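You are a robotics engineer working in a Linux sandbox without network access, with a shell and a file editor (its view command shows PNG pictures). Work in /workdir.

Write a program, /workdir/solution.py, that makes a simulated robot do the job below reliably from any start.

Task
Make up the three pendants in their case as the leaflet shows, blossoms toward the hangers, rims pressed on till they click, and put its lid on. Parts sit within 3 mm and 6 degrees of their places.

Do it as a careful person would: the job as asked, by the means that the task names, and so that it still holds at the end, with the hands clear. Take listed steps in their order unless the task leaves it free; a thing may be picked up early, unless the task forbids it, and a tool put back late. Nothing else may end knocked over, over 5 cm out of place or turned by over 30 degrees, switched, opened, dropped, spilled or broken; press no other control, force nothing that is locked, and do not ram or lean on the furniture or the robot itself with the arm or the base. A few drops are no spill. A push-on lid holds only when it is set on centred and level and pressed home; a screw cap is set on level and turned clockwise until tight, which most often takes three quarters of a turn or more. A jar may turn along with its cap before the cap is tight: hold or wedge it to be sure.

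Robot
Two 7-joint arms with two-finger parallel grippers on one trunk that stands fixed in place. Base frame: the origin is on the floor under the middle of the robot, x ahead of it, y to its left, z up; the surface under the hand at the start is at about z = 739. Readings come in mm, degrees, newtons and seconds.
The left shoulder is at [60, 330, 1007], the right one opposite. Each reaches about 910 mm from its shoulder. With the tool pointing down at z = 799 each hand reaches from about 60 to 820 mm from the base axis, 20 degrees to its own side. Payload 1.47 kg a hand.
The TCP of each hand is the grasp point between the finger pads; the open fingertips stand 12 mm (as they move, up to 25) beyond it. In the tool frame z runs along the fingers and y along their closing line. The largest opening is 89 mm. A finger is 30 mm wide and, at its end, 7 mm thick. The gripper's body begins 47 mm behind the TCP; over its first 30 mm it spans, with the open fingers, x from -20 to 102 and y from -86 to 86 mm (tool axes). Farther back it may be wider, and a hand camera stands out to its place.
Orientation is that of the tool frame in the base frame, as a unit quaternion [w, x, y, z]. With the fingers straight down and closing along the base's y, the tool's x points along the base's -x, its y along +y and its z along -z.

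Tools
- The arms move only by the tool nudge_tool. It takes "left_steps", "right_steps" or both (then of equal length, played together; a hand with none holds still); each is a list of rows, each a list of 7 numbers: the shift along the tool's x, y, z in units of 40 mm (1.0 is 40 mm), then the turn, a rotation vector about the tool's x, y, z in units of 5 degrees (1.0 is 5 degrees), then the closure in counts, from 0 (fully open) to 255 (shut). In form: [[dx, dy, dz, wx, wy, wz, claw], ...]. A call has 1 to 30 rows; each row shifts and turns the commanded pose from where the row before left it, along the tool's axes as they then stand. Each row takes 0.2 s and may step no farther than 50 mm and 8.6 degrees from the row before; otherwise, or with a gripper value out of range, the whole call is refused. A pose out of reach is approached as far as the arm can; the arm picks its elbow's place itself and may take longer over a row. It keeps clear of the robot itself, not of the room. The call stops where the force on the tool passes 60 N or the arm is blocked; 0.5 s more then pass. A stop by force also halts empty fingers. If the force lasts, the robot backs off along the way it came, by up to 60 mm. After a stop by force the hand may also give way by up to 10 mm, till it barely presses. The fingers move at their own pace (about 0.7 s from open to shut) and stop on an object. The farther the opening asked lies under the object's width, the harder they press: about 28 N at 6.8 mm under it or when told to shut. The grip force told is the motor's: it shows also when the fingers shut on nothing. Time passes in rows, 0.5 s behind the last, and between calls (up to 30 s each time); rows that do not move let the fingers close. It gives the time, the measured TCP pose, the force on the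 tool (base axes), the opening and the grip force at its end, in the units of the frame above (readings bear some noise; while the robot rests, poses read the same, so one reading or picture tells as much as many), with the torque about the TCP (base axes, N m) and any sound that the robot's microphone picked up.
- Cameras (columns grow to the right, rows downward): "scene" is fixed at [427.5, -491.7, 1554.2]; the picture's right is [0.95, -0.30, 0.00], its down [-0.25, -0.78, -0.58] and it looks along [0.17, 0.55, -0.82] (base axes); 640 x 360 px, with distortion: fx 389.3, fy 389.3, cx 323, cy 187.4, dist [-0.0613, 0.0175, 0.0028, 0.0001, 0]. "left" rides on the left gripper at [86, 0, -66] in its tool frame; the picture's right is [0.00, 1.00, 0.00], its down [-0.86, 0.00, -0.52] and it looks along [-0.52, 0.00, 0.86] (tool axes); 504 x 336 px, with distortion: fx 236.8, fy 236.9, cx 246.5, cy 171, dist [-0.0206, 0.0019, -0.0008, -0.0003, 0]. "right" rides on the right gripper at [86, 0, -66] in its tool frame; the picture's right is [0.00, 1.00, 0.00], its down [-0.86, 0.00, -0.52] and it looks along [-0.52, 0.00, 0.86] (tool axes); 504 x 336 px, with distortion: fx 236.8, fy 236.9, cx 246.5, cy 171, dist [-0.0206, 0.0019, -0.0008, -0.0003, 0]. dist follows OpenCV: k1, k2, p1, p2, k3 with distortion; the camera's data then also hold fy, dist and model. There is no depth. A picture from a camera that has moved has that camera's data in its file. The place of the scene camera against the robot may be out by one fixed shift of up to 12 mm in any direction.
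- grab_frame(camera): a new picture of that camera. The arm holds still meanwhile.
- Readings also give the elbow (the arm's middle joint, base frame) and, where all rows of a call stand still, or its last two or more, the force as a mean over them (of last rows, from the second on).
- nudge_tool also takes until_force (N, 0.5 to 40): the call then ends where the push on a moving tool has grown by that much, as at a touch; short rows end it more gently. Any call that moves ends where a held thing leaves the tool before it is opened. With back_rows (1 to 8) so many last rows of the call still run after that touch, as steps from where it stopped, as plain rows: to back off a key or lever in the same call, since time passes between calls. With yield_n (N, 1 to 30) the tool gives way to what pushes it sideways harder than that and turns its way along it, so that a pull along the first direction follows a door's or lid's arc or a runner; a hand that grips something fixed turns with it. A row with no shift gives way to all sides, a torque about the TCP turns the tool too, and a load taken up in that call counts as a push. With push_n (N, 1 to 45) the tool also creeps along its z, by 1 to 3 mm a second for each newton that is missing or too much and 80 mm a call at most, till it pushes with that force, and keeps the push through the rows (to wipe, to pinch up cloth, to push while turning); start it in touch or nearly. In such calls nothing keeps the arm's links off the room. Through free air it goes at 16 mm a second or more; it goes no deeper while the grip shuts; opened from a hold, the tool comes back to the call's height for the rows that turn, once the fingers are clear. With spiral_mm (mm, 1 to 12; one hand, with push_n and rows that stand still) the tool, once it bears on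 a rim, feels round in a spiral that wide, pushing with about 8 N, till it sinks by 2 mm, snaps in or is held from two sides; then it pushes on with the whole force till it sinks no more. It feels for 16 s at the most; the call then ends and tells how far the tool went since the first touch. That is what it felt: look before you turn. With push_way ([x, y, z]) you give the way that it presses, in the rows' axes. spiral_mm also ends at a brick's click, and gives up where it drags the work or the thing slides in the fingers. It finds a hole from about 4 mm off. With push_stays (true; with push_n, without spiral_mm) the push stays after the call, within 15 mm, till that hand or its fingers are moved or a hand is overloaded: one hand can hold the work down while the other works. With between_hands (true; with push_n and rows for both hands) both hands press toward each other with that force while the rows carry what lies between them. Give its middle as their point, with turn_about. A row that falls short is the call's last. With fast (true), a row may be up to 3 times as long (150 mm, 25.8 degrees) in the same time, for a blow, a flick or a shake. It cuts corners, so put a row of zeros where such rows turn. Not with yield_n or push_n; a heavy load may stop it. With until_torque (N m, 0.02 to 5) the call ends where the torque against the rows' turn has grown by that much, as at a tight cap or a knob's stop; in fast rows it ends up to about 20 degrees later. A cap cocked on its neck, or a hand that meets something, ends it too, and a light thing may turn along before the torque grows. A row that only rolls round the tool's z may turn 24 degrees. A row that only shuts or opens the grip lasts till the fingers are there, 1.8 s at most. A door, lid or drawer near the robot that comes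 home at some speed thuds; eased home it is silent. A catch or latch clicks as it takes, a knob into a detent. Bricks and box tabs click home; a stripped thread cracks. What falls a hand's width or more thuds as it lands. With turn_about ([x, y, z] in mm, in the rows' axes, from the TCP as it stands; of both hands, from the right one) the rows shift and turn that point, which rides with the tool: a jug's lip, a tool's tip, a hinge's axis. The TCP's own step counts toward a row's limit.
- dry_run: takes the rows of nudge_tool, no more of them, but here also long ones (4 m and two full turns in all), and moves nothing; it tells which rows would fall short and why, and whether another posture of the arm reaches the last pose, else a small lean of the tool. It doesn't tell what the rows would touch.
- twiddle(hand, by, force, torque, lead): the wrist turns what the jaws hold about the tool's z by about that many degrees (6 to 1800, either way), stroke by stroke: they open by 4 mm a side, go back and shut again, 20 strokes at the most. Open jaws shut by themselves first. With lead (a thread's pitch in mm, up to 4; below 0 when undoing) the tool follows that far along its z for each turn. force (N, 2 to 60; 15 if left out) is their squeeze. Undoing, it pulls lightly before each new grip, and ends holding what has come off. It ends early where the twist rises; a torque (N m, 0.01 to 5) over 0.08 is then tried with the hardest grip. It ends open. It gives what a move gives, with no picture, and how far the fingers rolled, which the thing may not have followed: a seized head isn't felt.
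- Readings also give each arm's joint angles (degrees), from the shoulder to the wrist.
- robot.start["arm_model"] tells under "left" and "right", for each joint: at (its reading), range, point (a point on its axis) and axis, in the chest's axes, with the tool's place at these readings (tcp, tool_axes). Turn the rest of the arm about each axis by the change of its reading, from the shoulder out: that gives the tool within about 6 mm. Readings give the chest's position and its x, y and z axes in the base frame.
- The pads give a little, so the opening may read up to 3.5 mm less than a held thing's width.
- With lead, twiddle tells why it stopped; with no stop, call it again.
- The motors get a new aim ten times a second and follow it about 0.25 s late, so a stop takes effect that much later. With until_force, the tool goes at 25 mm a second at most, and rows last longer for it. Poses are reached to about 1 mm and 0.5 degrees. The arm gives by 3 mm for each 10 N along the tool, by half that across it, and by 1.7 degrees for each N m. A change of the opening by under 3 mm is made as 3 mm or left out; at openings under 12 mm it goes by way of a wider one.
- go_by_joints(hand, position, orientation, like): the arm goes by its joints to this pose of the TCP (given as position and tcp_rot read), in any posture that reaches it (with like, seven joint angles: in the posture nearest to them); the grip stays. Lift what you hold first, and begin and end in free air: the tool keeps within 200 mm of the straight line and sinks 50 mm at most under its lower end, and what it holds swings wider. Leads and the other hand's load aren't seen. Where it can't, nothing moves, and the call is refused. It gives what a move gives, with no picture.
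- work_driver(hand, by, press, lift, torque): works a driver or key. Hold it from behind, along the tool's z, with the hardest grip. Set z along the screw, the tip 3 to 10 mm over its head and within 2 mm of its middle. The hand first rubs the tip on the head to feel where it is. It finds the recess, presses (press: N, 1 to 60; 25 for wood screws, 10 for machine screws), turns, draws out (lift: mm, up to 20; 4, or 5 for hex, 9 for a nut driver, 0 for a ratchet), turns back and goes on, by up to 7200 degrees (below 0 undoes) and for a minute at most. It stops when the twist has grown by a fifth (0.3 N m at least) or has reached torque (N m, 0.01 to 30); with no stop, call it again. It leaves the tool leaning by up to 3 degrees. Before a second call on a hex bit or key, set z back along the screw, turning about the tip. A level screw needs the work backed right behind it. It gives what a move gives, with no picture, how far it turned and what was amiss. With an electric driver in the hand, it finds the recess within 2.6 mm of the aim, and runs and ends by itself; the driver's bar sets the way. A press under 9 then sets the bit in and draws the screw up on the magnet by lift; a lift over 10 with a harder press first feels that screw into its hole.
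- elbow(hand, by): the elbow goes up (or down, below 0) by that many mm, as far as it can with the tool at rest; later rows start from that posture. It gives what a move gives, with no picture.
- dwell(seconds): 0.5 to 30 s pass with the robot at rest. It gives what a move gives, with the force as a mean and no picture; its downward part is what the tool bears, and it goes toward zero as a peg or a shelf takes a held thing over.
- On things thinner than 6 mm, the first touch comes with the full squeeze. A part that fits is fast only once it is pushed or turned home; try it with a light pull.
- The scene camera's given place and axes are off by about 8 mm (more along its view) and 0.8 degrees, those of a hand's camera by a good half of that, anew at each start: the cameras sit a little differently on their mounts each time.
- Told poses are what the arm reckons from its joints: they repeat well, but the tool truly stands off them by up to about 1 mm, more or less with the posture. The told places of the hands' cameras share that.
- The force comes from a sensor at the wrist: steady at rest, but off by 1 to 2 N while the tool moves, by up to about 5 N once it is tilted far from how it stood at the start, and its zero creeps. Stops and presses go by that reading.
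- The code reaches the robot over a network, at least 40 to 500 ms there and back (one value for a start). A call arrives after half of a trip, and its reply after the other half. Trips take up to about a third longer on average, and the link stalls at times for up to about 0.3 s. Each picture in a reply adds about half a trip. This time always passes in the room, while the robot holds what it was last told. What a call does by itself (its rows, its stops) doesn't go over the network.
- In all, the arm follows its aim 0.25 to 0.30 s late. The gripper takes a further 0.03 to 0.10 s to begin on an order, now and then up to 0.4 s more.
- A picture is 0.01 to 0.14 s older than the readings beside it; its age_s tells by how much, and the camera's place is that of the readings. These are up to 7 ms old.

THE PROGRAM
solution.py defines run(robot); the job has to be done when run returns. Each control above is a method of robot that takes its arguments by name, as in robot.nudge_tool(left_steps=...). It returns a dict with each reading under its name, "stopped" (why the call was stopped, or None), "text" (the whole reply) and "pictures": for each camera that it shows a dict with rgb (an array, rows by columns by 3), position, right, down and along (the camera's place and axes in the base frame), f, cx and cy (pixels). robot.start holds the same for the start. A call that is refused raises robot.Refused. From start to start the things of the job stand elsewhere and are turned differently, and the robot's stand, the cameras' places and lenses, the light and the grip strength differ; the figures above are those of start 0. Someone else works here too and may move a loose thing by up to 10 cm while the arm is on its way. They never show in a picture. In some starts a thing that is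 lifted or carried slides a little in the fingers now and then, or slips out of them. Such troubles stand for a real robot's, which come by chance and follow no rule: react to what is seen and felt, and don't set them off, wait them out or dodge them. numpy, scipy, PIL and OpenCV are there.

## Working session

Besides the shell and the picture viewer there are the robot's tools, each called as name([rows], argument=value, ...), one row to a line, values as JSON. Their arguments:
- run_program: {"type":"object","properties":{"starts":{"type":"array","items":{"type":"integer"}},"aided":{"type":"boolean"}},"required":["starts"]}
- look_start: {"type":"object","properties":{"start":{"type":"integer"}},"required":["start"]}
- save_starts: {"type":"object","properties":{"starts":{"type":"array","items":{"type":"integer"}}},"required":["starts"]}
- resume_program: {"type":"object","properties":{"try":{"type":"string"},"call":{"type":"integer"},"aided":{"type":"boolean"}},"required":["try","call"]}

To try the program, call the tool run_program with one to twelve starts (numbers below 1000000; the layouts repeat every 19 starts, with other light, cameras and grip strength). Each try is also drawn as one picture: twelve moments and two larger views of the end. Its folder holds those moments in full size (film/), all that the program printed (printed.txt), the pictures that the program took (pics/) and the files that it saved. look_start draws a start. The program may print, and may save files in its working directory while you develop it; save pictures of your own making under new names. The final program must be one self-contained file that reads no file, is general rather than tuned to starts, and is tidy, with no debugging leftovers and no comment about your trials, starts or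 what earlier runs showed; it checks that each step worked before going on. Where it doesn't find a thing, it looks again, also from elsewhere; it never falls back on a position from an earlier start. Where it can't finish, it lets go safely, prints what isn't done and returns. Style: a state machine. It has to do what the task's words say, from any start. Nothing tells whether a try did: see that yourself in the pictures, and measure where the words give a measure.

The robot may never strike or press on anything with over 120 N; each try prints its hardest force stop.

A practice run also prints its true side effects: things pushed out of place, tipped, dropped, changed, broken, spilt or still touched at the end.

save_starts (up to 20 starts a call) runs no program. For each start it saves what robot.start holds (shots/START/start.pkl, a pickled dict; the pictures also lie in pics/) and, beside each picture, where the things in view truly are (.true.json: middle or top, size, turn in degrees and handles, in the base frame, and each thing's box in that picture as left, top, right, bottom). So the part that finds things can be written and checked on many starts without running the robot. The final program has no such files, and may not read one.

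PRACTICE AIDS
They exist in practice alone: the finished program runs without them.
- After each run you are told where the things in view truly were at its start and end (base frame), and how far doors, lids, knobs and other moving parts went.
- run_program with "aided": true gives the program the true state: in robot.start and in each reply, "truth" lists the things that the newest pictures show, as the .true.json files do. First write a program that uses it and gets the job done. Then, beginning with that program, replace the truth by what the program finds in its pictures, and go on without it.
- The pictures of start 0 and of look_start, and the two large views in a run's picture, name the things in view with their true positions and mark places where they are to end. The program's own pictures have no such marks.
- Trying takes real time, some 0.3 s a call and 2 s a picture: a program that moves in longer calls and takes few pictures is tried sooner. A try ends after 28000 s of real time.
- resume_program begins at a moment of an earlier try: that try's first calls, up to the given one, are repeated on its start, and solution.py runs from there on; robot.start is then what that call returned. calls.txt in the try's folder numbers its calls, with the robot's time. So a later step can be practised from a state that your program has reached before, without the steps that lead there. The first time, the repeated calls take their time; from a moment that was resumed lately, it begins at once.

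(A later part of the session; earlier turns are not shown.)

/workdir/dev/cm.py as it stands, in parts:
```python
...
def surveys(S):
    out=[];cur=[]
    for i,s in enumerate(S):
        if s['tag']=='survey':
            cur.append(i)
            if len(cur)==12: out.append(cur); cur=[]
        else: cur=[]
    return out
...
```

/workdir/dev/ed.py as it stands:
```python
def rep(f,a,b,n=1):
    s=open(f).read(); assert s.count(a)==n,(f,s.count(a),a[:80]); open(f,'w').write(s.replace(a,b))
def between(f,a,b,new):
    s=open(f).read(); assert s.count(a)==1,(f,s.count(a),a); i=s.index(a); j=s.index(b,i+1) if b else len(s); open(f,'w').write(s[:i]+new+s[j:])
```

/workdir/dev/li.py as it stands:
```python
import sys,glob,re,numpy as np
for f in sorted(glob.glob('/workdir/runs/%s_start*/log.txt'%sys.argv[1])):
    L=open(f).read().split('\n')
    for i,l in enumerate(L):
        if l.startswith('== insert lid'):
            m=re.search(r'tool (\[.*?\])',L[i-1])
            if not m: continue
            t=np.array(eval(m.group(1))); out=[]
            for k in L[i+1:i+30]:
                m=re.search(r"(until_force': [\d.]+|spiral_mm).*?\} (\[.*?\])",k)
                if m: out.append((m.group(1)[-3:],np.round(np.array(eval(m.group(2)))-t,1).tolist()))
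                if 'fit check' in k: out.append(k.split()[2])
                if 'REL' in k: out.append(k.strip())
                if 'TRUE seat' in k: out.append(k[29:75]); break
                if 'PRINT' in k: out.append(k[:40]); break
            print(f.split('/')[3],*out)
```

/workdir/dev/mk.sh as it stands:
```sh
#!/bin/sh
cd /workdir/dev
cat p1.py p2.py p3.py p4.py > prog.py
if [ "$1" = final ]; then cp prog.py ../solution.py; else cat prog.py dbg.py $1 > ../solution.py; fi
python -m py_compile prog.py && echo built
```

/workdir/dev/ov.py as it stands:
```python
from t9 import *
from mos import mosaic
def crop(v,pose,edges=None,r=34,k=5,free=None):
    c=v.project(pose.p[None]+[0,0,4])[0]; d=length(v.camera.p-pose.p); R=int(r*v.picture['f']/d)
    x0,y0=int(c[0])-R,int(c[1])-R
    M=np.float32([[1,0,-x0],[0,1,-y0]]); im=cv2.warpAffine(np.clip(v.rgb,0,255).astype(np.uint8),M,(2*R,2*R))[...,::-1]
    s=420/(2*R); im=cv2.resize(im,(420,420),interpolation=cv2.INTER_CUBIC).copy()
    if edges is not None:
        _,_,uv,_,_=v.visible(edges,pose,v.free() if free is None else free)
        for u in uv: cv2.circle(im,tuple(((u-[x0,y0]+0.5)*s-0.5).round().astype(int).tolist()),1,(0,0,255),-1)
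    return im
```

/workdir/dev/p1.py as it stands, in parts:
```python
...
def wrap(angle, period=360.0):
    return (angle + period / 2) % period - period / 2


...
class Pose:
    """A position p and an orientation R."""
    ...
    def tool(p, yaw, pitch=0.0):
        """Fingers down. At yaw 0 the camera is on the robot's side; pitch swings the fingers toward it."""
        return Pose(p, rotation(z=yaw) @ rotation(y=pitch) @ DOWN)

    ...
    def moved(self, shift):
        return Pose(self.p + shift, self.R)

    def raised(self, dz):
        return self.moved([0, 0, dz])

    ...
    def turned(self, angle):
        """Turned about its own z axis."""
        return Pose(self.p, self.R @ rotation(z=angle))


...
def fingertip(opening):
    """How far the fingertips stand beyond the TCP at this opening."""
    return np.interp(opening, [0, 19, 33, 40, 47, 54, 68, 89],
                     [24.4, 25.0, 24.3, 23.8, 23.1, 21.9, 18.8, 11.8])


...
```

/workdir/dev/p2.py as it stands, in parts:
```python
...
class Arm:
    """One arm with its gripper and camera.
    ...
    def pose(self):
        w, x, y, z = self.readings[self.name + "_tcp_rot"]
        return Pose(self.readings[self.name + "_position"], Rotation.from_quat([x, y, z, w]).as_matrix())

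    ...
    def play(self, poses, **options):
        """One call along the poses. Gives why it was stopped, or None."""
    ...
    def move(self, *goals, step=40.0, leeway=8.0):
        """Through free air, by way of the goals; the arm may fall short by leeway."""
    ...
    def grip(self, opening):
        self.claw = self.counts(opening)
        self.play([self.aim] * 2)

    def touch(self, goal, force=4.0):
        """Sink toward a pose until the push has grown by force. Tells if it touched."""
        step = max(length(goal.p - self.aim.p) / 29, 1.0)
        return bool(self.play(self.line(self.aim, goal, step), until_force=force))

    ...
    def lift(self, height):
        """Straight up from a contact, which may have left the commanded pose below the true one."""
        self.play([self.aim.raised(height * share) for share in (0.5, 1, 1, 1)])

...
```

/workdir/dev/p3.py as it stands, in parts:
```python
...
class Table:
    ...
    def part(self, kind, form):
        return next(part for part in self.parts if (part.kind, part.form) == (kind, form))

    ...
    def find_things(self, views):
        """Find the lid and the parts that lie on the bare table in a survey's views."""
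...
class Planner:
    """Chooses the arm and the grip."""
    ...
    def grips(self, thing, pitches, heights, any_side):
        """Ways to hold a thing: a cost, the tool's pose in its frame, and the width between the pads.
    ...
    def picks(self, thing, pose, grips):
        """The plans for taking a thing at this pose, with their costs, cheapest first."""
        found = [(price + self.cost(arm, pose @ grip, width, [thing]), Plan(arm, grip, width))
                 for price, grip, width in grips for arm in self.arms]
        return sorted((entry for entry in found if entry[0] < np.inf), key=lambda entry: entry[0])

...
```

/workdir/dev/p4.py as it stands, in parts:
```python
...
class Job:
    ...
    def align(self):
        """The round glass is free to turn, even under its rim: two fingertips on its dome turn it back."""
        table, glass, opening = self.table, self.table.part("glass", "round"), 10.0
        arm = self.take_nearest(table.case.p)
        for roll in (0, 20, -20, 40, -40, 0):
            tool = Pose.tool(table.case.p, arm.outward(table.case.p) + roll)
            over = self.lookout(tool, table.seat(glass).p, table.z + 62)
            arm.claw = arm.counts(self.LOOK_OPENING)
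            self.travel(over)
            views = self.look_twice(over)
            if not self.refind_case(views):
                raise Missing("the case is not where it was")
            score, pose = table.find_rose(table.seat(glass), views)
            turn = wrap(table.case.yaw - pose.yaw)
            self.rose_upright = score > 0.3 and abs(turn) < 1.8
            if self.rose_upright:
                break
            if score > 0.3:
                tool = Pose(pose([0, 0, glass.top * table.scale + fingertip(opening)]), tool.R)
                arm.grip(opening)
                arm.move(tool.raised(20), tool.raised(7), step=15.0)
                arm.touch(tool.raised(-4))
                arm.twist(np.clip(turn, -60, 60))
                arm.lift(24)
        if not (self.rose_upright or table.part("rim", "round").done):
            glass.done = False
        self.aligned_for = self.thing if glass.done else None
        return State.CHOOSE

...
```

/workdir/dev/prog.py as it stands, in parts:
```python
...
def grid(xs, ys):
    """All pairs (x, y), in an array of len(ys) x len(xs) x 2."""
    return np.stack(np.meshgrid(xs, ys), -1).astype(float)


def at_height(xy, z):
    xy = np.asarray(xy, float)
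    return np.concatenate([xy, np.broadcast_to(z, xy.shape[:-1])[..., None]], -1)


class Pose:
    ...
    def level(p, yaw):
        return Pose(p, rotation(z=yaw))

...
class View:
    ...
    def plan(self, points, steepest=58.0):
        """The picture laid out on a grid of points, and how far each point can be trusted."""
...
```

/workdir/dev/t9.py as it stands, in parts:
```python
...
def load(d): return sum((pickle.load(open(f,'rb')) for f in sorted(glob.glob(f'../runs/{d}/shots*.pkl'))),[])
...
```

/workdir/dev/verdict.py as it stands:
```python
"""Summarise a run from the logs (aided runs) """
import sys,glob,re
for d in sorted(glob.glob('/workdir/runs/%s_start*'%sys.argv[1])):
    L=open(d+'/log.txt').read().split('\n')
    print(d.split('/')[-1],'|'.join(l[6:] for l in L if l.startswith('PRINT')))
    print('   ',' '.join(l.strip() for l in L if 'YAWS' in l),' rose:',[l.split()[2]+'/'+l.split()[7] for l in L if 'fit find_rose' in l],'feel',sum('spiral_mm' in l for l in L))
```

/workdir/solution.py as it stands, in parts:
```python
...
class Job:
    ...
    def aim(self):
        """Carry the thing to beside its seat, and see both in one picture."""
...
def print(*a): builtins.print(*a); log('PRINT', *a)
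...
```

run_program(starts=[66,68,69,70,72,73], aided=true)

```text
start 66: the program ran to its end; ended at 576 s after 308 calls; force stops 0; side effects: none; picture: runs/024_start66/film.png
truly, at the start (base frame, mm): pendant case middle [623.0, 34.0, 746.0], turned 84.0 degrees; oval brass setting middle [508.0, 140.0, 737.0], turned -70.0 degrees; oval picture glass middle [491.0, -43.0, 739.0], turned -95.0 degrees; round brass setting middle [722.0, -206.0, 737.0], turned -65.0 degrees; round picture glass middle [552.0, -139.0, 739.0], turned 111.0 degrees; square brass setting middle [526.0, -222.0, 737.0], turned -148.0 degrees; square picture glass middle [483.0, 227.0, 739.0], turned 21.0 degrees; glazed case lid middle [755.0, 7.0, 757.0], turned -89.0 degrees; oval bronze rim middle [444.0, -216.0, 738.0], turned -24.0 degrees; round bronze rim middle [495.0, -378.0, 738.0], turned -76.0 degrees; square bronze rim middle [641.0, 242.0, 738.0], turned 137.0 degrees; purple painted pane middle [553.0, -498.0, 781.0], turned -94.0 degrees; blue painted pane middle [592.0, -500.0, 781.0], turned -94.0 degrees; red painted pane middle [631.0, -503.0, 781.0], turned -94.0 degrees; pane rack middle [612.0, -501.0, 745.0], turned -94.0 degrees
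truly, at the end (base frame, mm): pendant case middle [624.0, 34.0, 746.0], turned 84.0 degrees; oval brass setting middle [615.0, -34.0, 759.0], turned 85.0 degrees; oval picture glass middle [622.0, -34.0, 764.0], turned 84.0 degrees; round brass setting middle [623.0, 34.0, 759.0], turned 85.0 degrees; round picture glass middle [629.0, 33.0, 764.0], turned 83.0 degrees; square picture glass middle [636.0, 101.0, 764.0], turned 86.0 degrees; glazed case lid middle [624.0, 35.0, 773.0], turned -96.0 degrees; oval bronze rim middle [622.0, -35.0, 764.0], turned -95.0 degrees; round bronze rim middle [629.0, 33.0, 764.0], turned -22.0 degrees; square bronze rim middle [637.0, 102.0, 764.0], turned 176.0 degrees; purple painted pane middle [553.0, -498.0, 781.0], turned -94.0 degrees; blue painted pane middle [592.0, -500.0, 781.0], turned -94.0 degrees; red painted pane middle [631.0, -503.0, 781.0], turned -94.0 degrees; pane rack middle [612.0, -501.0, 745.0], turned -94.0 degrees; brown carton back bottom flap middle [567.0, 634.0, 744.0], turned to 0.0 degrees (shut 90.0, open 0.0); yellow painted pane middle [670.0, -505.0, 781.0], turned -94.0 degrees
truly, parts that move: brown carton right bottom flap turns from 90 (shut) to 0 (open) degrees: -0 at the start, -0 to -0 on the way, -0 at the end; brown carton back bottom flap turns from 90 (shut) to 0 (open) degrees: 0 at the start, 0 to 0 on the way, 0 at the end; brown carton right wall turns from 90 (shut) to 0 (open) degrees: 2 at the start, 2 to 2 on the way, 2 at the end; brown carton back top flap turns from 90 (shut) to 0 (open) degrees: 0 at the start, 0 to 0 on the way, 0 at the end; brown carton right top flap turns from 90 (shut) to 0 (open) degrees: -0 at the start, -0 to -0 on the way, -0 at the end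; brown carton back wall turns from 90 (shut) to 0 (open) degrees: 178 at the start, 178 to 178 on the way, 178 at the end
INJECT turn -19 mode 1
INJECT lid 7
The pendants are made up and the lid is on.

start 68: the program ran to its end; ended at 648 s after 353 calls; force stops 0; side effects: none; picture: runs/024_start68/film.png
truly, at the start (base frame, mm): pendant case middle [499.0, 64.0, 759.0], turned 5.0 degrees; oval brass setting middle [530.0, 315.0, 750.0], turned -127.0 degrees; oval picture glass middle [574.0, -108.0, 752.0], turned -161.0 degrees; round brass setting middle [486.0, -107.0, 750.0], turned 26.0 degrees; round picture glass middle [440.0, 208.0, 752.0], turned 98.0 degrees; square brass setting middle [726.0, 154.0, 750.0], turned 176.0 degrees; square picture glass middle [580.0, 242.0, 752.0], turned 27.0 degrees; glazed case lid middle [733.0, -13.0, 770.0], turned -85.0 degrees; oval bronze rim middle [624.0, -226.0, 751.0], turned 176.0 degrees; round bronze rim middle [752.0, -214.0, 751.0], turned -102.0 degrees; square bronze rim middle [660.0, 332.0, 751.0], turned 159.0 degrees; purple painted pane middle [529.0, -400.0, 794.0], turned -92.0 degrees; blue painted pane middle [569.0, -402.0, 794.0], turned -92.0 degrees; red tape gun middle [625.0, 514.0, 775.0], turned 3.0 degrees; red painted pane middle [608.0, -403.0, 794.0], turned -92.0 degrees; pane rack middle [589.0, -402.0, 758.0], turned -92.0 degrees
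truly, at the end (base frame, mm): pendant case middle [489.0, 68.0, 759.0], turned 6.0 degrees; oval brass setting middle [421.0, 62.0, 772.0], turned 6.0 degrees; oval picture glass middle [422.0, 55.0, 777.0], turned 6.0 degrees; round brass setting middle [489.0, 69.0, 772.0], turned 5.0 degrees; round picture glass middle [489.0, 63.0, 777.0], turned 7.0 degrees; square brass setting middle [556.0, 75.0, 772.0], turned 4.0 degrees; square picture glass middle [557.0, 69.0, 777.0], turned 4.0 degrees; glazed case lid middle [489.0, 68.0, 785.0], turned 6.0 degrees; oval bronze rim middle [422.0, 55.0, 777.0], turned -173.0 degrees; round bronze rim middle [489.0, 63.0, 777.0], turned 53.0 degrees; square bronze rim middle [557.0, 69.0, 777.0], turned -86.0 degrees; purple painted pane middle [529.0, -400.0, 794.0], turned -92.0 degrees; blue painted pane middle [569.0, -402.0, 794.0], turned -92.0 degrees; red painted pane middle [608.0, -403.0, 794.0], turned -92.0 degrees; pane rack middle [589.0, -402.0, 758.0], turned -92.0 degrees; brown carton right bottom flap middle [513.0, 701.0, 751.0], turned to -0.0 degrees (shut 90.0, open 0.0)
truly, parts that move: brown carton right bottom flap turns from 90 (shut) to 0 (open) degrees: -0 at the start, -0 to -0 on the way, -0 at the end; brown carton back bottom flap turns from 90 (shut) to 0 (open) degrees: 0 at the start, 0 to 0 on the way, 0 at the end; brown carton back wall turns from 90 (shut) to 0 (open) degrees: 178 at the start, 178 to 178 on the way, 178 at the end; brown carton right wall turns from 90 (shut) to 0 (open) degrees: 2 at the start, 2 to 2 on the way, 2 at the end
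INJECT turn 23 mode 0
aim: something slipped out of the right hand
INJECT lid 46
insert: the lid did not go down
INJECT lid 101
The pendants are made up and the lid is on.

start 69: the program ran to its end; ended at 564 s after 323 calls; force stops 0; side effects: none; picture: runs/024_start69/film.png
truly, at the start (base frame, mm): pendant case middle [577.0, 4.0, 760.0], turned 98.0 degrees; oval brass setting middle [401.0, -50.0, 751.0], turned 57.0 degrees; oval picture glass middle [369.0, -153.0, 753.0], turned 17.0 degrees; round brass setting middle [480.0, -158.0, 751.0], turned -116.0 degrees; round picture glass middle [732.0, -121.0, 753.0], turned 66.0 degrees; square brass setting middle [673.0, 251.0, 751.0], turned 52.0 degrees; square picture glass middle [605.0, 187.0, 753.0], turned 140.0 degrees; glazed case lid middle [766.0, 153.0, 770.0], turned 81.0 degrees; oval bronze rim middle [629.0, -184.0, 751.0], turned -99.0 degrees; round bronze rim middle [645.0, -257.0, 751.0], turned -84.0 degrees; square bronze rim middle [539.0, 198.0, 751.0], turned -37.0 degrees
truly, at the end (base frame, mm): pendant case middle [572.0, 8.0, 760.0], turned 98.0 degrees; oval brass setting middle [581.0, -59.0, 772.0], turned 98.0 degrees; oval picture glass middle [587.0, -58.0, 778.0], turned 97.0 degrees; round brass setting middle [571.0, 8.0, 772.0], turned 98.0 degrees; round picture glass middle [577.0, 9.0, 778.0], turned 99.0 degrees; square brass setting middle [562.0, 75.0, 772.0], turned 96.0 degrees; square picture glass middle [568.0, 75.0, 778.0], turned 96.0 degrees; glazed case lid middle [571.0, 8.0, 786.0], turned 98.0 degrees; oval bronze rim middle [587.0, -58.0, 777.0], turned -81.0 degrees; round bronze rim middle [577.0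, 9.0, 777.0], turned -47.0 degrees; square bronze rim middle [568.0, 75.0, 777.0], turned 6.0 degrees; brown carton right bottom flap middle [544.0, 644.0, 751.0], turned to -0.0 degrees (shut 90.0, open 0.0); brown carton back bottom flap middle [542.0, 674.0, 758.0], turned to 0.0 degrees (shut 90.0, open 0.0); red tape gun middle [649.0, 453.0, 776.0], turned 1.0 degrees; brown carton right wall middle [628.0, 638.0, 751.0], turned to 2.0 degrees (shut 90.0, open 0.0); brown carton back wall middle [630.0, 668.0, 758.0], turned to 178.0 degrees (shut 90.0, open 0.0)
truly, parts that move: brown carton right bottom flap turns from 90 (shut) to 0 (open) degrees: -0 at the start, -0 to -0 on the way, -0 at the end; brown carton back wall turns from 90 (shut) to 0 (open) degrees: 178 at the start, 178 to 178 on the way, 178 at the end; brown carton back top flap turns from 90 (shut) to 0 (open) degrees: 0 at the start, 0 to 0 on the way, 0 at the end; brown carton right wall turns from 90 (shut) to 0 (open) degrees: 2 at the start, 2 to 2 on the way, 2 at the end; brown carton back bottom flap turns from 90 (shut) to 0 (open) degrees: 0 at the start, 0 to 0 on the way, 0 at the end
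INJECT turn 7 mode 1
INJECT lid 77
insert: the lid did not go down
INJECT lid 134
The pendants are made up and the lid is on.

start 70: the program ran to its end; ended at 571 s after 317 calls; force stops 0; side effects: none; picture: runs/024_start70/film.png
truly, at the start (base frame, mm): pendant case middle [613.0, 33.0, 746.0], turned -87.0 degrees; oval brass setting middle [742.0, 311.0, 737.0], turned -67.0 degrees; oval picture glass middle [617.0, -136.0, 739.0], turned -60.0 degrees; round brass setting middle [488.0, -48.0, 737.0], turned -101.0 degrees; round picture glass middle [445.0, 284.0, 739.0], turned 61.0 degrees; square brass setting middle [644.0, 265.0, 737.0], turned 74.0 degrees; square picture glass middle [532.0, 252.0, 739.0], turned 8.0 degrees; glazed case lid middle [753.0, -35.0, 757.0], turned 106.0 degrees; oval bronze rim middle [754.0, -219.0, 738.0], turned 98.0 degrees; round bronze rim middle [502.0, -192.0, 738.0], turned -92.0 degrees; square bronze rim middle [518.0, 124.0, 738.0], turned -159.0 degrees; purple painted pane middle [581.0, -387.0, 784.0], turned -90.0 degrees; blue painted pane middle [623.0, -387.0, 784.0], turned -90.0 degrees; red painted pane middle [665.0, -387.0, 784.0], turned -90.0 degrees; pane rack middle [644.0, -387.0, 746.0], turned -90.0 degrees; yellow painted pane middle [707.0, -387.0, 784.0], turned -90.0 degrees
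truly, at the end (base frame, mm): pendant case middle [611.0, 32.0, 746.0], turned -87.0 degrees; oval brass setting middle [609.0, 98.0, 758.0], turned -88.0 degrees; oval picture glass middle [603.0, 98.0, 764.0], turned -88.0 degrees; round brass setting middle [612.0, 31.0, 758.0], turned -86.0 degrees; round picture glass middle [605.0, 30.0, 764.0], turned -88.0 degrees; square brass setting middle [616.0, -36.0, 758.0], turned -86.0 degrees; square picture glass middle [610.0, -36.0, 764.0], turned -86.0 degrees; glazed case lid middle [611.0, 31.0, 772.0], turned 93.0 degrees; oval bronze rim middle [603.0, 98.0, 764.0], turned 92.0 degrees; round bronze rim middle [606.0, 31.0, 764.0], turned -88.0 degrees; square bronze rim middle [610.0, -36.0, 764.0], turned -176.0 degrees; purple painted pane middle [581.0, -387.0, 784.0], turned -90.0 degrees; blue painted pane middle [623.0, -387.0, 784.0], turned -90.0 degrees; red painted pane middle [665.0, -387.0, 784.0], turned -90.0 degrees; pane rack middle [644.0, -387.0, 746.0], turned -90.0 degrees; lantern base middle [649.0, -552.0, 795.0], turned -90.0 degrees
truly, parts that move: brown carton right bottom flap turns from 90 (shut) to 0 (open) degrees: -0 at the start, -0 to -0 on the way, -0 at the end
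INJECT turn -21 mode 1
INJECT lid 248
The pendants are made up and the lid is on.

start 72: the program ran to its end; ended at 637 s after 365 calls; force stops 0; side effects: none; picture: runs/024_start72/film.png
truly, at the start (base frame, mm): pendant case middle [580.0, -11.0, 755.0], turned -80.0 degrees; oval brass setting middle [375.0, 82.0, 747.0], turned -154.0 degrees; oval picture glass middle [716.0, -301.0, 748.0], turned -86.0 degrees; round brass setting middle [457.0, 62.0, 747.0], turned -152.0 degrees; round picture glass middle [600.0, 208.0, 748.0], turned -50.0 degrees; square brass setting middle [689.0, 230.0, 747.0], turned 150.0 degrees; square picture glass middle [485.0, -80.0, 748.0], turned -83.0 degrees; glazed case lid middle [749.0, 47.0, 767.0], turned -79.0 degrees; oval bronze rim middle [622.0, -266.0, 747.0], turned -168.0 degrees; round bronze rim middle [703.0, -193.0, 747.0], turned 78.0 degrees; square bronze rim middle [504.0, 170.0, 747.0], turned -159.0 degrees; purple painted pane middle [594.0, -422.0, 790.0], turned -86.0 degrees; blue painted pane middle [633.0, -419.0, 790.0], turned -86.0 degrees; red painted pane middle [672.0, -416.0, 790.0], turned -86.0 degrees; pane rack middle [653.0, -418.0, 754.0], turned -86.0 degrees; yellow painted pane middle [711.0, -414.0, 790.0], turned -86.0 degrees
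truly, at the end (base frame, mm): pendant case middle [581.0, -11.0, 755.0], turned -80.0 degrees; oval brass setting middle [571.0, 58.0, 768.0], turned -80.0 degrees; oval picture glass middle [564.0, 57.0, 774.0], turned -81.0 degrees; round brass setting middle [581.0, -11.0, 768.0], turned -81.0 degrees; round picture glass middle [574.0, -12.0, 774.0], turned -79.0 degrees; square brass setting middle [593.0, -79.0, 768.0], turned -80.0 degrees; square picture glass middle [587.0, -79.0, 774.0], turned -80.0 degrees; glazed case lid middle [582.0, -10.0, 783.0], turned -80.0 degrees; oval bronze rim middle [564.0, 57.0, 774.0], turned 100.0 degrees; round bronze rim middle [574.0, -12.0, 774.0], turned 88.0 degrees; square bronze rim middle [587.0, -80.0, 774.0], turned -170.0 degrees; purple painted pane middle [594.0, -422.0, 790.0], turned -86.0 degrees; brown carton back bottom flap middle [455.0, 701.0, 753.0], turned to 0.0 degrees (shut 90.0, open 0.0); red tape gun middle [592.0, 497.0, 771.0], turned 9.0 degrees; blue painted pane middle [633.0, -419.0, 790.0], turned -86.0 degrees; brown carton back wall middle [543.0, 707.0, 753.0], turned to 178.0 degrees (shut 90.0, open 0.0)
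truly, parts that move: brown carton right bottom flap turns from 90 (shut) to 0 (open) degrees: -0 at the start, -0 to -0 on the way, -0 at the end; brown carton back bottom flap turns from 90 (shut) to 0 (open) degrees: 0 at the start, 0 to 0 on the way, 0 at the end; brown carton right wall turns from 90 (shut) to 0 (open) degrees: 2 at the start, 2 to 2 on the way, 2 at the end; brown carton right top flap turns from 90 (shut) to 0 (open) degrees: -0 at the start, -0 to -0 on the way, -0 at the end; brown carton back wall turns from 90 (shut) to 0 (open) degrees: 178 at the start, 178 to 178 on the way, 178 at the end
INJECT turn 23 mode 1
look: the lid is not where it was
INJECT lid 30
The pendants are made up and the lid is on.

start 73: the program ran to its end; ended at 703 s after 368 calls; force stops 0; side effects: none; picture: runs/024_start73/film.png
truly, at the start (base frame, mm): pendant case middle [480.0, -144.0, 755.0], turned -130.0 degrees; oval brass setting middle [613.0, 101.0, 746.0], turned -143.0 degrees; oval picture glass middle [582.0, -353.0, 748.0], turned -62.0 degrees; round brass setting middle [316.0, -206.0, 746.0], turned 61.0 degrees; round picture glass middle [713.0, -210.0, 748.0], turned -106.0 degrees; square brass setting middle [521.0, 149.0, 746.0], turned 150.0 degrees; square picture glass middle [458.0, 69.0, 748.0], turned 62.0 degrees; glazed case lid middle [733.0, -28.0, 766.0], turned 88.0 degrees; oval bronze rim middle [641.0, -256.0, 747.0], turned -86.0 degrees; round bronze rim middle [488.0, -379.0, 747.0], turned 20.0 degrees; square bronze rim middle [699.0, 175.0, 747.0], turned -167.0 degrees; purple painted pane middle [525.0, -562.0, 790.0], turned -91.0 degrees
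truly, at the end (base frame, mm): pendant case middle [479.0, -144.0, 755.0], turned -130.0 degrees; oval picture glass middle [520.0, -87.0, 774.0], turned -130.0 degrees; round brass setting middle [480.0, -144.0, 768.0], turned -130.0 degrees; round picture glass middle [474.0, -140.0, 774.0], turned -132.0 degrees; square brass setting middle [435.0, -197.0, 768.0], turned -131.0 degrees; square picture glass middle [430.0, -193.0, 774.0], turned -131.0 degrees; glazed case lid middle [479.0, -144.0, 782.0], turned 50.0 degrees; oval bronze rim middle [520.0, -87.0, 774.0], turned -130.0 degrees; round bronze rim middle [475.0, -140.0, 774.0], turned 41.0 degrees; square bronze rim middle [430.0, -193.0, 774.0], turned -131.0 degrees; purple painted pane middle [525.0, -562.0, 790.0], turned -91.0 degrees; blue painted pane middle [565.0, -563.0, 790.0], turned -91.0 degrees; red painted pane middle [605.0, -563.0, 790.0], turned -91.0 degrees; pane rack middle [585.0, -563.0, 754.0], turned -91.0 degrees; yellow painted pane middle [645.0, -564.0, 790.0], turned -91.0 degrees; lantern base middle [588.0, -728.0, 803.0], turned -91.0 degrees
truly, parts that move: brown carton right bottom flap turns from 90 (shut) to 0 (open) degrees: -0 at the start, -0 to -0 on the way, -0 at the end; brown carton back bottom flap turns from 90 (shut) to 0 (open) degrees: 0 at the start, 0 to 0 on the way, 0 at the end; brown carton right wall turns from 90 (shut) to 0 (open) degrees: 2 at the start, 2 to 2 on the way, 2 at the end; brown carton back wall turns from 90 (shut) to 0 (open) degrees: 178 at the start, 178 to 178 on the way, 178 at the end; brown carton right top flap turns from 90 (shut) to 0 (open) degrees: -0 at the start, -0 to -0 on the way, -0 at the end; brown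 carton back top flap turns from 90 (shut) to 0 (open) degrees: 0 at the start, 0 to 0 on the way, 0 at the end
INJECT turn -19 mode 1
pick: the fingers did not close on the square glass
INJECT lid 156
The pendants are made up and the lid is on.
```

```bash
cd /workdir/dev; python verdict.py 024 | grep YAWS | cut -c1-220; python li.py 024 | sed "s/[',]//g" | cut -c1-200
```

```text
    YAWS [1, 1, 1, 0, -1, 2] YAWS [1, 1, 1, 0, -1, 2]  rose: ['0.55/61.2', '0.53/83.0'] feel 0
    YAWS [0, -1, -2, 0, 1, -2] YAWS [0, -1, -2, 0, 1, -2] YAWS [0, -1, -2, 0, 1, -2] YAWS [0, -1, -2, 0, 1, -2]  rose: ['0.55/29.1', '0.56/6.5', '0.53/6.7', '0.53/6.4'] feel 2
    YAWS [0, 0, -1, -1, 1, -1] YAWS [0, 0, -1, -1, 1, -1] YAWS [0, 0, -2, -1, 1, -2]  rose: ['0.54/103.5', '0.54/99.1', '0.53/98.9'] feel 0
    YAWS [-1, 1, 1, -1, -2, 1] YAWS [-1, 1, 1, -1, -1, 1]  rose: ['0.57/-107.2', '0.56/-94.2', '0.56/-90.4', '0.59/-88.5'] feel 0
    YAWS [0, -1, 0, -1, 1, 0] YAWS [0, -1, 0, -1, 1, 0] YAWS [0, -1, 0, -1, 1, 0]  rose: ['0.56/-56.9', '0.55/-65.8', '0.55/-75.1', '0.56/-77.3', '0.56/-78.7', '0.55/-79.0', '0.55/-79.2'] feel 0
    YAWS [0, 0, -1, 0, -2, -1] YAWS [0, 0, -1, 0, -2, -1]  rose: ['0.54/-152.5', '0.55/-150.7', '0.54/-148.9', '0.56/-133.9', '0.55/-132.5', '0.53/-131.8'] feel 0
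```

```bash
cd /workdir/dev; for r in 73 72; do L=../runs/024_start$r/log.txt; grep calib $L; n=$(grep -n "== align lid" $L | head -1 | cut -d: -f1); sed -n "$((n)),$((n+62))p" $L | grep -v -E "shot|refind_case|w 6[56]" | sed 's/q \[[^]]*\]//; s/stopped.*/stop/' | cut -c1-150; done
```

```text
== calibrate None
    calib [741.984, 1.043, 0.677] [[-7.09, 1.68, 7.49, 0.31, 0.41, 0.3], [-2.41, 2.07, -1.46, -0.12, -0.15, 0.1]]
== align lid
    fit find_rose 0.54 [475.31, -139.84, 768.13] yaw -152.5 tilt 0.0 moved [0.19, -0.09, 0.38] -0.4
    297 567.1 nu r 2  [457.9, -186.4, 823.3] F [-0.3, -0.7, 0.4]  w 10.0   
    298 569.2 nu r 7  [475.2, -138.8, 811.8] F [-0.1, -0.8, 0.4]  w 10.0   
    299 572.4 nu r 12 {'until_force': 4.0} [475.2, -139.0, 804.8] F [-0.2, -0.6, 1.2] ('T', [0.07, -0.03, 0.0]) w 10.0  stop
    300 576.5 nu r 17  [474.2, -140.1, 804.4] F [-1.1, -2.5, 4.9]  w 10.0   
    301 578.0 nu r 4  [473.9, -140.1, 825.9] F [0.1, -0.7, 0.3]  w 10.0   
    fit find_rose 0.55 [475.97, -139.73, 768.09] yaw -150.7 tilt 0.0 moved [0.09, -0.05, 0.41] -0.5
    307 585.6 nu r 2  [475.1, -189.8, 823.3] F [-0.1, -0.6, 0.4]  w 10.5   
    308 587.7 nu r 7  [475.6, -139.2, 811.5] F [0.0, -0.6, 0.1]  w 10.5   
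    309 590.5 nu r 11 {'until_force': 4.0} [476.2, -138.9, 804.7] F [-0.2, -0.7, 1.1] ('T', [0.09, 0.0, 0.01]) w 10.5  stop
    310 594.6 nu r 17  [475.3, -140.0, 804.4] F [0.1, -1.0, 4.1]  w 10.5   
    311 596.1 nu r 4  [474.8, -139.8, 826.3] F [0.0, -0.7, 0.5]  w 10.5   
    fit find_rose 0.54 [475.28, -139.09, 768.02] yaw -148.9 tilt 0.0 moved [0.09, -0.1, 0.21] -0.8
    317 605.3 nu r 2  [443.4, -177.2, 823.5] F [0.0, -0.6, 0.3]  w 10.8   
    318 607.4 nu r 7  [475.4, -139.1, 811.4] F [-0.1, -0.7, 0.5]  w 10.8   
    319 610.2 nu r 11 {'until_force': 4.0} [476.0, -138.7, 804.7] F [-0.3, -1.0, 1.1] ('T', [0.14, -0.02, 0.0]) w 10.8  stop
    320 614.3 nu r 17  [475.7, -139.7, 804.5] F [0.3, -1.3, 4.0]  w 10.8   
    321 615.8 nu r 4  [474.6, -140.2, 826.0] F [0.0, -0.7, 0.7]  w 10.8   
    fit find_rose 0.56 [475.29, -139.91, 768.17] yaw -133.9 tilt 0.0 moved [0.12, 0.42, 0.53] 0.2
    327 624.4 nu r 2  [492.0, -186.5, 823.1] F [-0.2, -0.8, 0.1]  w 9.7   
    328 626.5 nu r 7  [475.7, -139.5, 811.8] F [0.0, -0.7, 0.4]  w 9.7   
    329 629.3 nu r 12 {'until_force': 4.0} [476.0, -139.2, 804.8] F [-0.2, -0.6, 1.2] ('T', [0.08, -0.05, 0.01]) w 9.7  stop
    330 633.5 nu r 17  [475.6, -139.9, 804.5] F [0.0, -0.3, 4.1]  w 9.7   
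    331 635.0 nu r 4  [474.3, -139.6, 826.7] F [-0.2, -0.8, 0.3]  w 9.7   
== calibrate None
    calib [742.314, 1.038, 0.306] [[3.28, -0.78, -2.31, -0.45, 0.01, -0.14], [2.9, 2.18, -1.8, 0.04, 0.12, 0.04]]
== align lid
    fit find_rose 0.56 [575.47, -10.84, 768.02] yaw -56.9 tilt 0.0 moved [-0.15, 0.13, 0.21] -0.4
    253 441.3 nu r 2  [564.1, -57.7, 823.6] F [-0.1, 0.0, -0.2]  w 10.5   
    254 443.4 nu r 7  [575.8, -10.8, 811.4] F [0.1, -0.4, 0.1]  w 10.5   
    255 446.4 nu r 11 {'until_force': 4.0} [576.2, -10.6, 804.4] F [0.3, -0.2, 1.1] ('T', [0.02, 0.01, 0.0]) w 10.5  stop
    256 450.4 nu r 17  [575.4, -10.8, 804.2] F [0.0, -0.6, 3.9]  w 10.5   
    257 451.9 nu r 4  [574.6, -11.0, 825.5] F [0.2, -0.2, -0.4]  w 10.5   
    fit find_rose 0.55 [574.39, -11.35, 767.51] yaw -65.8 tilt 0.0 moved [-0.12, -0.34, -0.11] 0.7
    263 460.3 nu r 2  [581.4, -59.2, 823.0] F [0.1, -0.1, 0.0]  w 10.5   
    264 462.4 nu r 7  [575.1, -11.0, 811.2] F [0.0, -0.1, 0.0]  w 10.5   
    265 465.5 nu r 12 {'until_force': 4.0} [574.9, -10.8, 804.3] F [0.6, 0.1, 1.1] ('T', [-0.02, 0.05, 0.01]) w 10.5  stop
    266 469.5 nu r 17  [574.1, -10.9, 804.3] F [0.3, -0.2, 3.9]  w 10.8   
    267 471.0 nu r 4  [574.4, -11.3, 826.1] F [0.2, -0.2, 0.3]  w 10.5   
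    fit find_rose 0.55 [573.87, -11.38, 768.05] yaw -75.1 tilt 0.0 moved [-0.24, -0.24, 0.22] -0.6
    273 478.9 nu r 2  [548.5, -49.3, 823.1] F [-0.4, 0.0, 0.4]  w 10.1   
    274 480.9 nu r 7  [573.8, -11.4, 811.6] F [0.1, -0.4, 0.4]  w 10.1   
    275 483.9 nu r 11 {'until_force': 4.0} [574.2, -11.2, 804.2] F [-0.2, -0.1, 0.6] ('T', [0.02, -0.06, 0.03]) w 10.1  stop
    276 487.9 nu r 17  [573.7, -11.7, 804.3] F [-0.1, 0.0, 3.6]  w 10.1   
    277 489.4 nu r 4  [573.0, -12.3, 825.9] F [0.1, -0.4, 0.5]  w 10.1   
    fit find_rose 0.56 [574.32, -12.02, 767.83] yaw -77.3 tilt 0.0 moved [0.17, 0.33, 0.06] -0.8
    283 498.5 nu r 2  [597.7, -54.4, 823.6] F [0.1, -0.2, 0.2]  w 10.5   
    284 500.6 nu r 7  [574.1, -12.1, 811.4] F [0.0, -0.2, 0.4]  w 10.5   
    285 503.7 nu r 12 {'until_force': 4.0} [574.3, -11.5, 804.2] F [-0.1, -0.1, 0.9] ('T', [0.02, -0.03, 0.02]) w 10.5  stop
    286 507.8 nu r 17  [573.6, -11.5, 804.1] F [0.3, 0.2, 3.3]  w 10.5   
    287 509.2 nu r 4  [573.7, -12.6, 825.3] F [0.3, 0.0, 0.2]  w 10.5   
```

```bash
cd /workdir/dev; cat > ex1.py <<'E'

def yaws(arm):
    o = arm.robot.grab_frame(camera=arm.name); T = {t['name']: t for t in o['truth']}
    return np.array([T[n]['yaw'] if n in T else 0 for n in ('round brass setting', 'round picture glass', 'round bronze rim')]), T['round picture glass']['centre']
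def run(robot):
    rd = dict(robot.start); rd.setdefault('arm_model', {h: {'point': [[60, y, 0]]} for h, y in (('left', 330), ('right', -330))})
    arm = Arm(robot, 'right', rd); y0, c = yaws(arm); yaw = arm.pose.yaw
    for opening in (0, 7, 10, 13, 16, 19):
        arm.grip(opening); out = []
        for depth in (1.0, 2.5, 8):
            for turn in (12, -12):
                tip = Pose.tool([475.4, -139.7, 779.7 + fingertip(opening)], yaw)
                arm.move(tip.raised(7)); arm.touch(tip.raised(-4)); z = arm.pose.p[2] - tip.p[2]
                low = arm.aim.moved(arm.pressing_way * depth)
                arm.play([low] * 3 + [low.turned(-turn * min(k / 12, 1)) for k in range(1, 15)]); F = rd['right_wrist_force'][2]
                arm.lift(24); y, c = yaws(arm); out.append('z%.1f F%.0f %s' % (z, F, wrap(y - y0).astype(int).tolist())); y0 = y
        print(opening, arm.opening, ' | '.join(out))
E
cat p1.py p2.py ex1.py > ../solution.py
```

```text
(no output)
```

resume_program(try="024_start73", call=298, aided=true)

```text
start 73: the program ran to its end; ended at 945 s after 187 calls; force stops 0; side effects: none; picture: runs/025_start73/film.png
truly, at the start (base frame, mm): pendant case middle [480.0, -144.0, 755.0], turned -130.0 degrees; oval brass setting middle [613.0, 101.0, 746.0], turned -143.0 degrees; oval picture glass middle [582.0, -353.0, 748.0], turned -62.0 degrees; round brass setting middle [316.0, -206.0, 746.0], turned 61.0 degrees; round picture glass middle [713.0, -210.0, 748.0], turned -106.0 degrees; square brass setting middle [521.0, 149.0, 746.0], turned 150.0 degrees; square picture glass middle [458.0, 69.0, 748.0], turned 62.0 degrees; glazed case lid middle [733.0, -28.0, 766.0], turned 88.0 degrees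; oval bronze rim middle [641.0, -256.0, 747.0], turned -86.0 degrees; round bronze rim middle [488.0, -379.0, 747.0], turned 20.0 degrees; square bronze rim middle [699.0, 175.0, 747.0], turned -167.0 degrees; purple painted pane middle [525.0, -562.0, 790.0], turned -91.0 degrees
truly, at the end (base frame, mm): pendant case middle [480.0, -144.0, 755.0], turned -130.0 degrees; oval brass setting middle [525.0, -91.0, 768.0], turned -130.0 degrees; oval picture glass middle [520.0, -87.0, 774.0], turned -130.0 degrees; round brass setting middle [479.0, -145.0, 768.0], turned -130.0 degrees; round picture glass middle [474.0, -141.0, 774.0], turned -159.0 degrees; square brass setting middle [435.0, -197.0, 768.0], turned -131.0 degrees; square picture glass middle [430.0, -193.0, 774.0], turned -131.0 degrees; glazed case lid middle [733.0, -28.0, 766.0], turned 88.0 degrees; oval bronze rim middle [520.0, -87.0, 774.0], turned -130.0 degrees; round bronze rim middle [474.0, -141.0, 774.0], turned 45.0 degrees; square bronze rim middle [431.0, -193.0, 774.0], turned -131.0 degrees; brown carton right bottom flap middle [484.0, 539.0, 746.0], turned to -0.0 degrees (shut 90.0, open 0.0); brown carton back bottom flap middle [481.0, 569.0, 753.0], turned to 0.0 degrees (shut 90.0, open 0.0); brown carton right wall middle [569.0, 537.0, 746.0], turned to 2.0 degrees (shut 90.0, open 0.0); brown carton back wall middle [570.0, 568.0, 753.0], turned to 178.0 degrees (shut 90.0, open 0.0); red tape gun middle [600.0, 354.0, 771.0], turned 4.0 degrees
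truly, parts that move: brown carton right bottom flap turns from 90 (shut) to 0 (open) degrees: -0 at the start, -0 to -0 on the way, -0 at the end; brown carton back bottom flap turns from 90 (shut) to 0 (open) degrees: 0 at the start, 0 to 0 on the way, 0 at the end; brown carton right wall turns from 90 (shut) to 0 (open) degrees: 2 at the start, 2 to 2 on the way, 2 at the end; brown carton back wall turns from 90 (shut) to 0 (open) degrees: 178 at the start, 178 to 178 on the way, 178 at the end; brown carton right top flap turns from 90 (shut) to 0 (open) degrees: -0 at the start, -0 to -0 on the way, -0 at the end; brown carton back top flap turns from 90 (shut) to 0 (open) degrees: 0 at the start, 0 to 0 on the way, 0 at the end
0 0.0 z0.0 F3 [0, 11, 1] | z0.2 F3 [0, -13, -1] | z0.3 F4 [0, 11, 1] | z0.1 F4 [0, -12, -1] | z0.2 F12 [0, 12, 1] | z0.2 F12 [0, -11, 0]
7 5.9 z0.5 F3 [0, 3, 0] | z0.6 F3 [0, -6, 0] | z0.3 F4 [0, 3, 0] | z0.5 F4 [0, -3, 0] | z0.5 F12 [0, 9, 0] | z0.4 F12 [0, -10, 0]
10 10.0 z0.5 F3 [0, 1, 0] | z0.6 F3 [0, -1, 0] | z0.4 F4 [0, 2, 0] | z0.5 F4 [0, -1, 0] | z0.6 F13 [0, 2, 0] | z0.5 F12 [0, -2, 0]
13 12.7 z0.1 F4 [0, 1, 0] | z-0.1 F3 [0, -3, 0] | z-0.1 F4 [0, 7, 0] | z-0.1 F4 [0, -7, 0] | z0.2 F12 [1, 5, 0] | z0.1 F11 [-1, -5, 0]
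16 15.9 z-0.4 F4 [0, 4, 0] | z-0.2 F3 [0, -1, 0] | z-0.5 F4 [0, 6, 0] | z-0.4 F4 [0, -5, 0] | z-0.6 F12 [4, 6, 8] | z-0.6 F11 [-4, -9, -5]
19 18.9 z-0.9 F3 [4, 4, 4] | z-0.9 F3 [-7, -7, -7] | z-0.7 F4 [7, 7, 7] | z-0.8 F4 [-5, -5, -5] | z-0.9 F13 [4, 4, 12] | z-1.0 F11 [-3, -4, -10]
```

```bash
cd /workdir/dev; cat > e.py <<'E'
from ed import *
f='p4.py'
rep(f,'''two fingertips on its dome turn it back."""
        table, glass, opening = self.table, self.table.part("glass", "round"), 10.0
''','''the shut fingers on its dome turn it back."""
        table, glass = self.table, self.table.part("glass", "round")
''')
rep(f,'''glass.top * table.scale + fingertip(opening)]), tool.R)
                arm.grip(opening)
''','''glass.top * table.scale + fingertip(0)]), tool.R)
                arm.grip(0)
''')
E
python e.py; ./mk.sh; ls ../shots | tr '\n' ' '; ls ../shots/0 ../shots/0/pics
```

```text
built
0 1 10 100 101 102 103 104 105 106 107 108 109 11 110 111 112 113 114 115 116 117 118 119 12 13 14 15 16 17 18 2 3 4 5 6 7 8 9 ../shots/0:
pics
start.pkl

../shots/0/pics:
000_left.json
000_left.png
000_left.true.json
000_right.json
000_right.png
000_right.true.json
000_scene.json
000_scene.png
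000_scene.true.json
```

save_starts(starts=[5000,5001,5002,5003,5004,5005,5006,5007,5008,5009,5010,5011,5012,5013,5014,5015,5016,5017,5018,5019])

```text
shots/5000: start.pkl, pics/000_scene.true.json, pics/000_right.true.json, pics/000_left.true.json
shots/5001: start.pkl, pics/000_scene.true.json, pics/000_right.true.json, pics/000_left.true.json
shots/5002: start.pkl, pics/000_scene.true.json, pics/000_right.true.json, pics/000_left.true.json
shots/5003: start.pkl, pics/000_scene.true.json, pics/000_right.true.json, pics/000_left.true.json
shots/5004: start.pkl, pics/000_scene.true.json, pics/000_right.true.json, pics/000_left.true.json
shots/5005: start.pkl, pics/000_scene.true.json, pics/000_right.true.json, pics/000_left.true.json
shots/5006: start.pkl, pics/000_scene.true.json, pics/000_right.true.json, pics/000_left.true.json
shots/5007: start.pkl, pics/000_scene.true.json, pics/000_right.true.json, pics/000_left.true.json
shots/5008: start.pkl, pics/000_scene.true.json, pics/000_right.true.json, pics/000_left.true.json
shots/5009: start.pkl, pics/000_scene.true.json, pics/000_right.true.json, pics/000_left.true.json
shots/5010: start.pkl, pics/000_scene.true.json, pics/000_right.true.json, pics/000_left.true.json
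shots/5011: start.pkl, pics/000_scene.true.json, pics/000_right.true.json, pics/000_left.true.json
shots/5012: start.pkl, pics/000_scene.true.json, pics/000_right.true.json, pics/000_left.true.json
shots/5013: start.pkl, pics/000_scene.true.json, pics/000_right.true.json, pics/000_left.true.json
shots/5014: start.pkl, pics/000_scene.true.json, pics/000_right.true.json, pics/000_left.true.json
shots/5015: start.pkl, pics/000_scene.true.json, pics/000_right.true.json, pics/000_left.true.json
shots/5016: start.pkl, pics/000_scene.true.json, pics/000_right.true.json, pics/000_left.true.json
shots/5017: start.pkl, pics/000_scene.true.json, pics/000_right.true.json, pics/000_left.true.json
shots/5018: start.pkl, pics/000_scene.true.json, pics/000_right.true.json, pics/000_left.true.json
shots/5019: start.pkl, pics/000_scene.true.json, pics/000_right.true.json, pics/000_left.true.json
```

```bash
cd /workdir; python - <<'E'
import json,glob,os,numpy as np,collections
P=collections.defaultdict(list); n=0; tl=[]
for d in sorted(os.listdir('shots'),key=int):
    T={}
    for f in glob.glob(f'shots/{d}/pics/*.true.json'):
        j=json.load(open(f)); j=j if isinstance(j,list) else j.get('things',j)
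        for t in j: T[t['name']]=t
    mine={k:t for k,t in T.items() if any(w in k for w in('setting','picture glass','bronze rim','case'))}
    if len(mine)!=11: print(d,'only',len(mine))
    for k,t in mine.items():
        n+=1; tl.append(t['tilt']); P[k.split()[-1]].append((*t['centre'][:2],int(d),max(t['size'])))
print(n,max(tl))
for k,v in P.items():
    v=np.array(v); print(k,'x',v[v[:,0].argmin()][[0,1,2]],v[v[:,0].argmax()][[0,1,2]],'y',v[v[:,1].argmin()][[0,1,2]],v[v[:,1].argmax()][[0,1,2]],'size',v[:,3].min(),v[:,3].max())
v=np.array(sum((P[k] for k in('setting','glass','rim','lid')),[])); r=np.hypot(v[:,0]-60,np.abs(v[:,1])-330); print([(int(r[i]),v[i][:3].tolist()) for i in np.argsort(-r)[:8]])
E
```

```text
649 0
case x [ 477. -191.    2.] [656. -80.   8.] y [ 477. -191.    2.] [644. 131.  18.] size 215.0 230.0
setting x [ 311. -235.    3.] [838. 302. 100.] y [ 383. -360.    2.] [670. 390.   5.] size 47.0 61.0
glass x [335.   7.  17.] [849. 178.  14.] y [ 550. -496.    2.] [715. 291.  17.] size 32.0 44.0
lid x [692. -13.   3.] [817. -82.   8.] y [ 718. -239.    2.] [766. 153.  12.] size 212.0 227.0
rim x [422. 180.  14.] [ 797. -215.    7.] y [ 607. -442. 5018.] [660. 332.  11.] size 39.0 52.0
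[(804, [796.0, 4.0, 5007.0]), (804, [796.0, 4.0, 105.0]), (804, [796.0, 4.0, 10.0]), (803, [849.0, 177.0, 5011.0]), (803, [849.0, 177.0, 109.0]), (803, [849.0, 178.0, 14.0]), (796, [817.0, -82.0, 8.0]), (796, [817.0, -82.0, 103.0])]
```

```bash
cd /workdir/dev; cat > cov.py <<'E'
from cm import *
S=load('023_start57'); T,V=table(S,surveys(S)[0]); T.find_things(V)
xs=np.arange(180,1001,40); ys=np.arange(-680,681,80)
c=at_height(grid(xs,ys),T.z); tr=sum((v.plan(c)[1]>0.3)*1 for v in V)
import pickle
st=pickle.load(open('../shots/0/start.pkl','rb'))
arms=[Arm(None,n,st) for n in('left','right')]; P=Planner(T,arms); T.clutter=cKDTree([[0,0]])
th=T.parts[0]
for t in T.things: t.pose=None
T.case=Pose([0,0,T.z])
print('     ',' '.join('%4d'%x for x in xs))
for j,y in enumerate(ys):
    row=[]
    for i,x in enumerate(xs):
        ok=0
        if x<300 or x>760:
          for yaw in (0,45):
            p=Pose.level([x,y,T.z],yaw); ok+=bool([1 for c_,_ in P.picks(th,p,P.grips(th,P.PITCHES,[0.8],True)) if c_<60])
        else: ok=2
        row.append('%2d%s'%(tr[j,i],['xx','x ','  '][ok]))
    print('%5d'%y,' '.join(row))
E
python cov.py
```

```text
       180  220  260  300  340  380  420  460  500  540  580  620  660  700  740  780  820  860  900  940  980
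 -680  0    0    0    0    0    0    0    0    0    0    0    0    0    0    0    0    0    0xx  0xx  0xx  0xx
 -600  0    1    1    1    1    2    2    1    1    1    2    1    1    1    1    0    0    0x   0xx  0xx  0xx
 -520  0    1    1    1    1    2    2    2    2    1    2    2    2    1    1    1    1    0    0xx  0xx  0xx
 -440  0    1    1    1    1    1    2    2    2    1    2    2    2    1    1    1    1    0    0x   0xx  0xx
 -360  0    1    1    1    2    3    3    3    2    3    3    3    2    2    2    2    1    0    0x   0xx  0xx
 -280  0    1    1    2    2    3    3    4    4    2    3    3    4    2    2    2    2    0    0x   0xx  0xx
 -200  0    2    2    2    2    2    4    5    4    2    4    5    4    2    2    2    2    0    0x   0xx  0xx
 -120  2    2    2    2    4    5    5    5    5    5    5    5    5    3    3    3    3    1    0xx  0xx  0xx
  -40  0    0    2    2    2    2    4    4    4    2    3    4    4    2    2    2    2    1xx  0xx  0xx  0xx
   40  0    1    2    3    2    3    3    5    4    2    3    4    5    2    2    2    2    1xx  0xx  0xx  0xx
  120  2    2    2    2    3    5    5    5    4    5    5    5    4    3    3    3    3    2    0xx  0xx  0xx
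  200  0    0    2    2    2    2    4    4    4    2    4    4    4    2    2    2    2    2    0x   0xx  0xx
  280  0    1    1    1    2    3    3    3    4    3    3    3    4    2    2    2    2    2    0x   0xx  0xx
  360  1    1    1    1    2    3    3    3    3    3    3    3    3    2    2    2    1    1    0x   0xx  0xx
  440  0    0    1    1    1    1    2    2    2    1    2    2    2    1    1    1    1    1    0x   0xx  0xx
  520  1    1    1    1    2    2    2    2    3    2    2    2    2    1    1    1    1    1    0xx  0xx  0xx
  600  0    1    1    1    1    2    2    1    1    2    2    1    1    1    1    0    0    0x   0xx  0xx  0xx
  680  0    0    0    0    0    0    0    0    0    0    0    0    0    0    0    0    0    0xx  0xx  0xx  0xx
```

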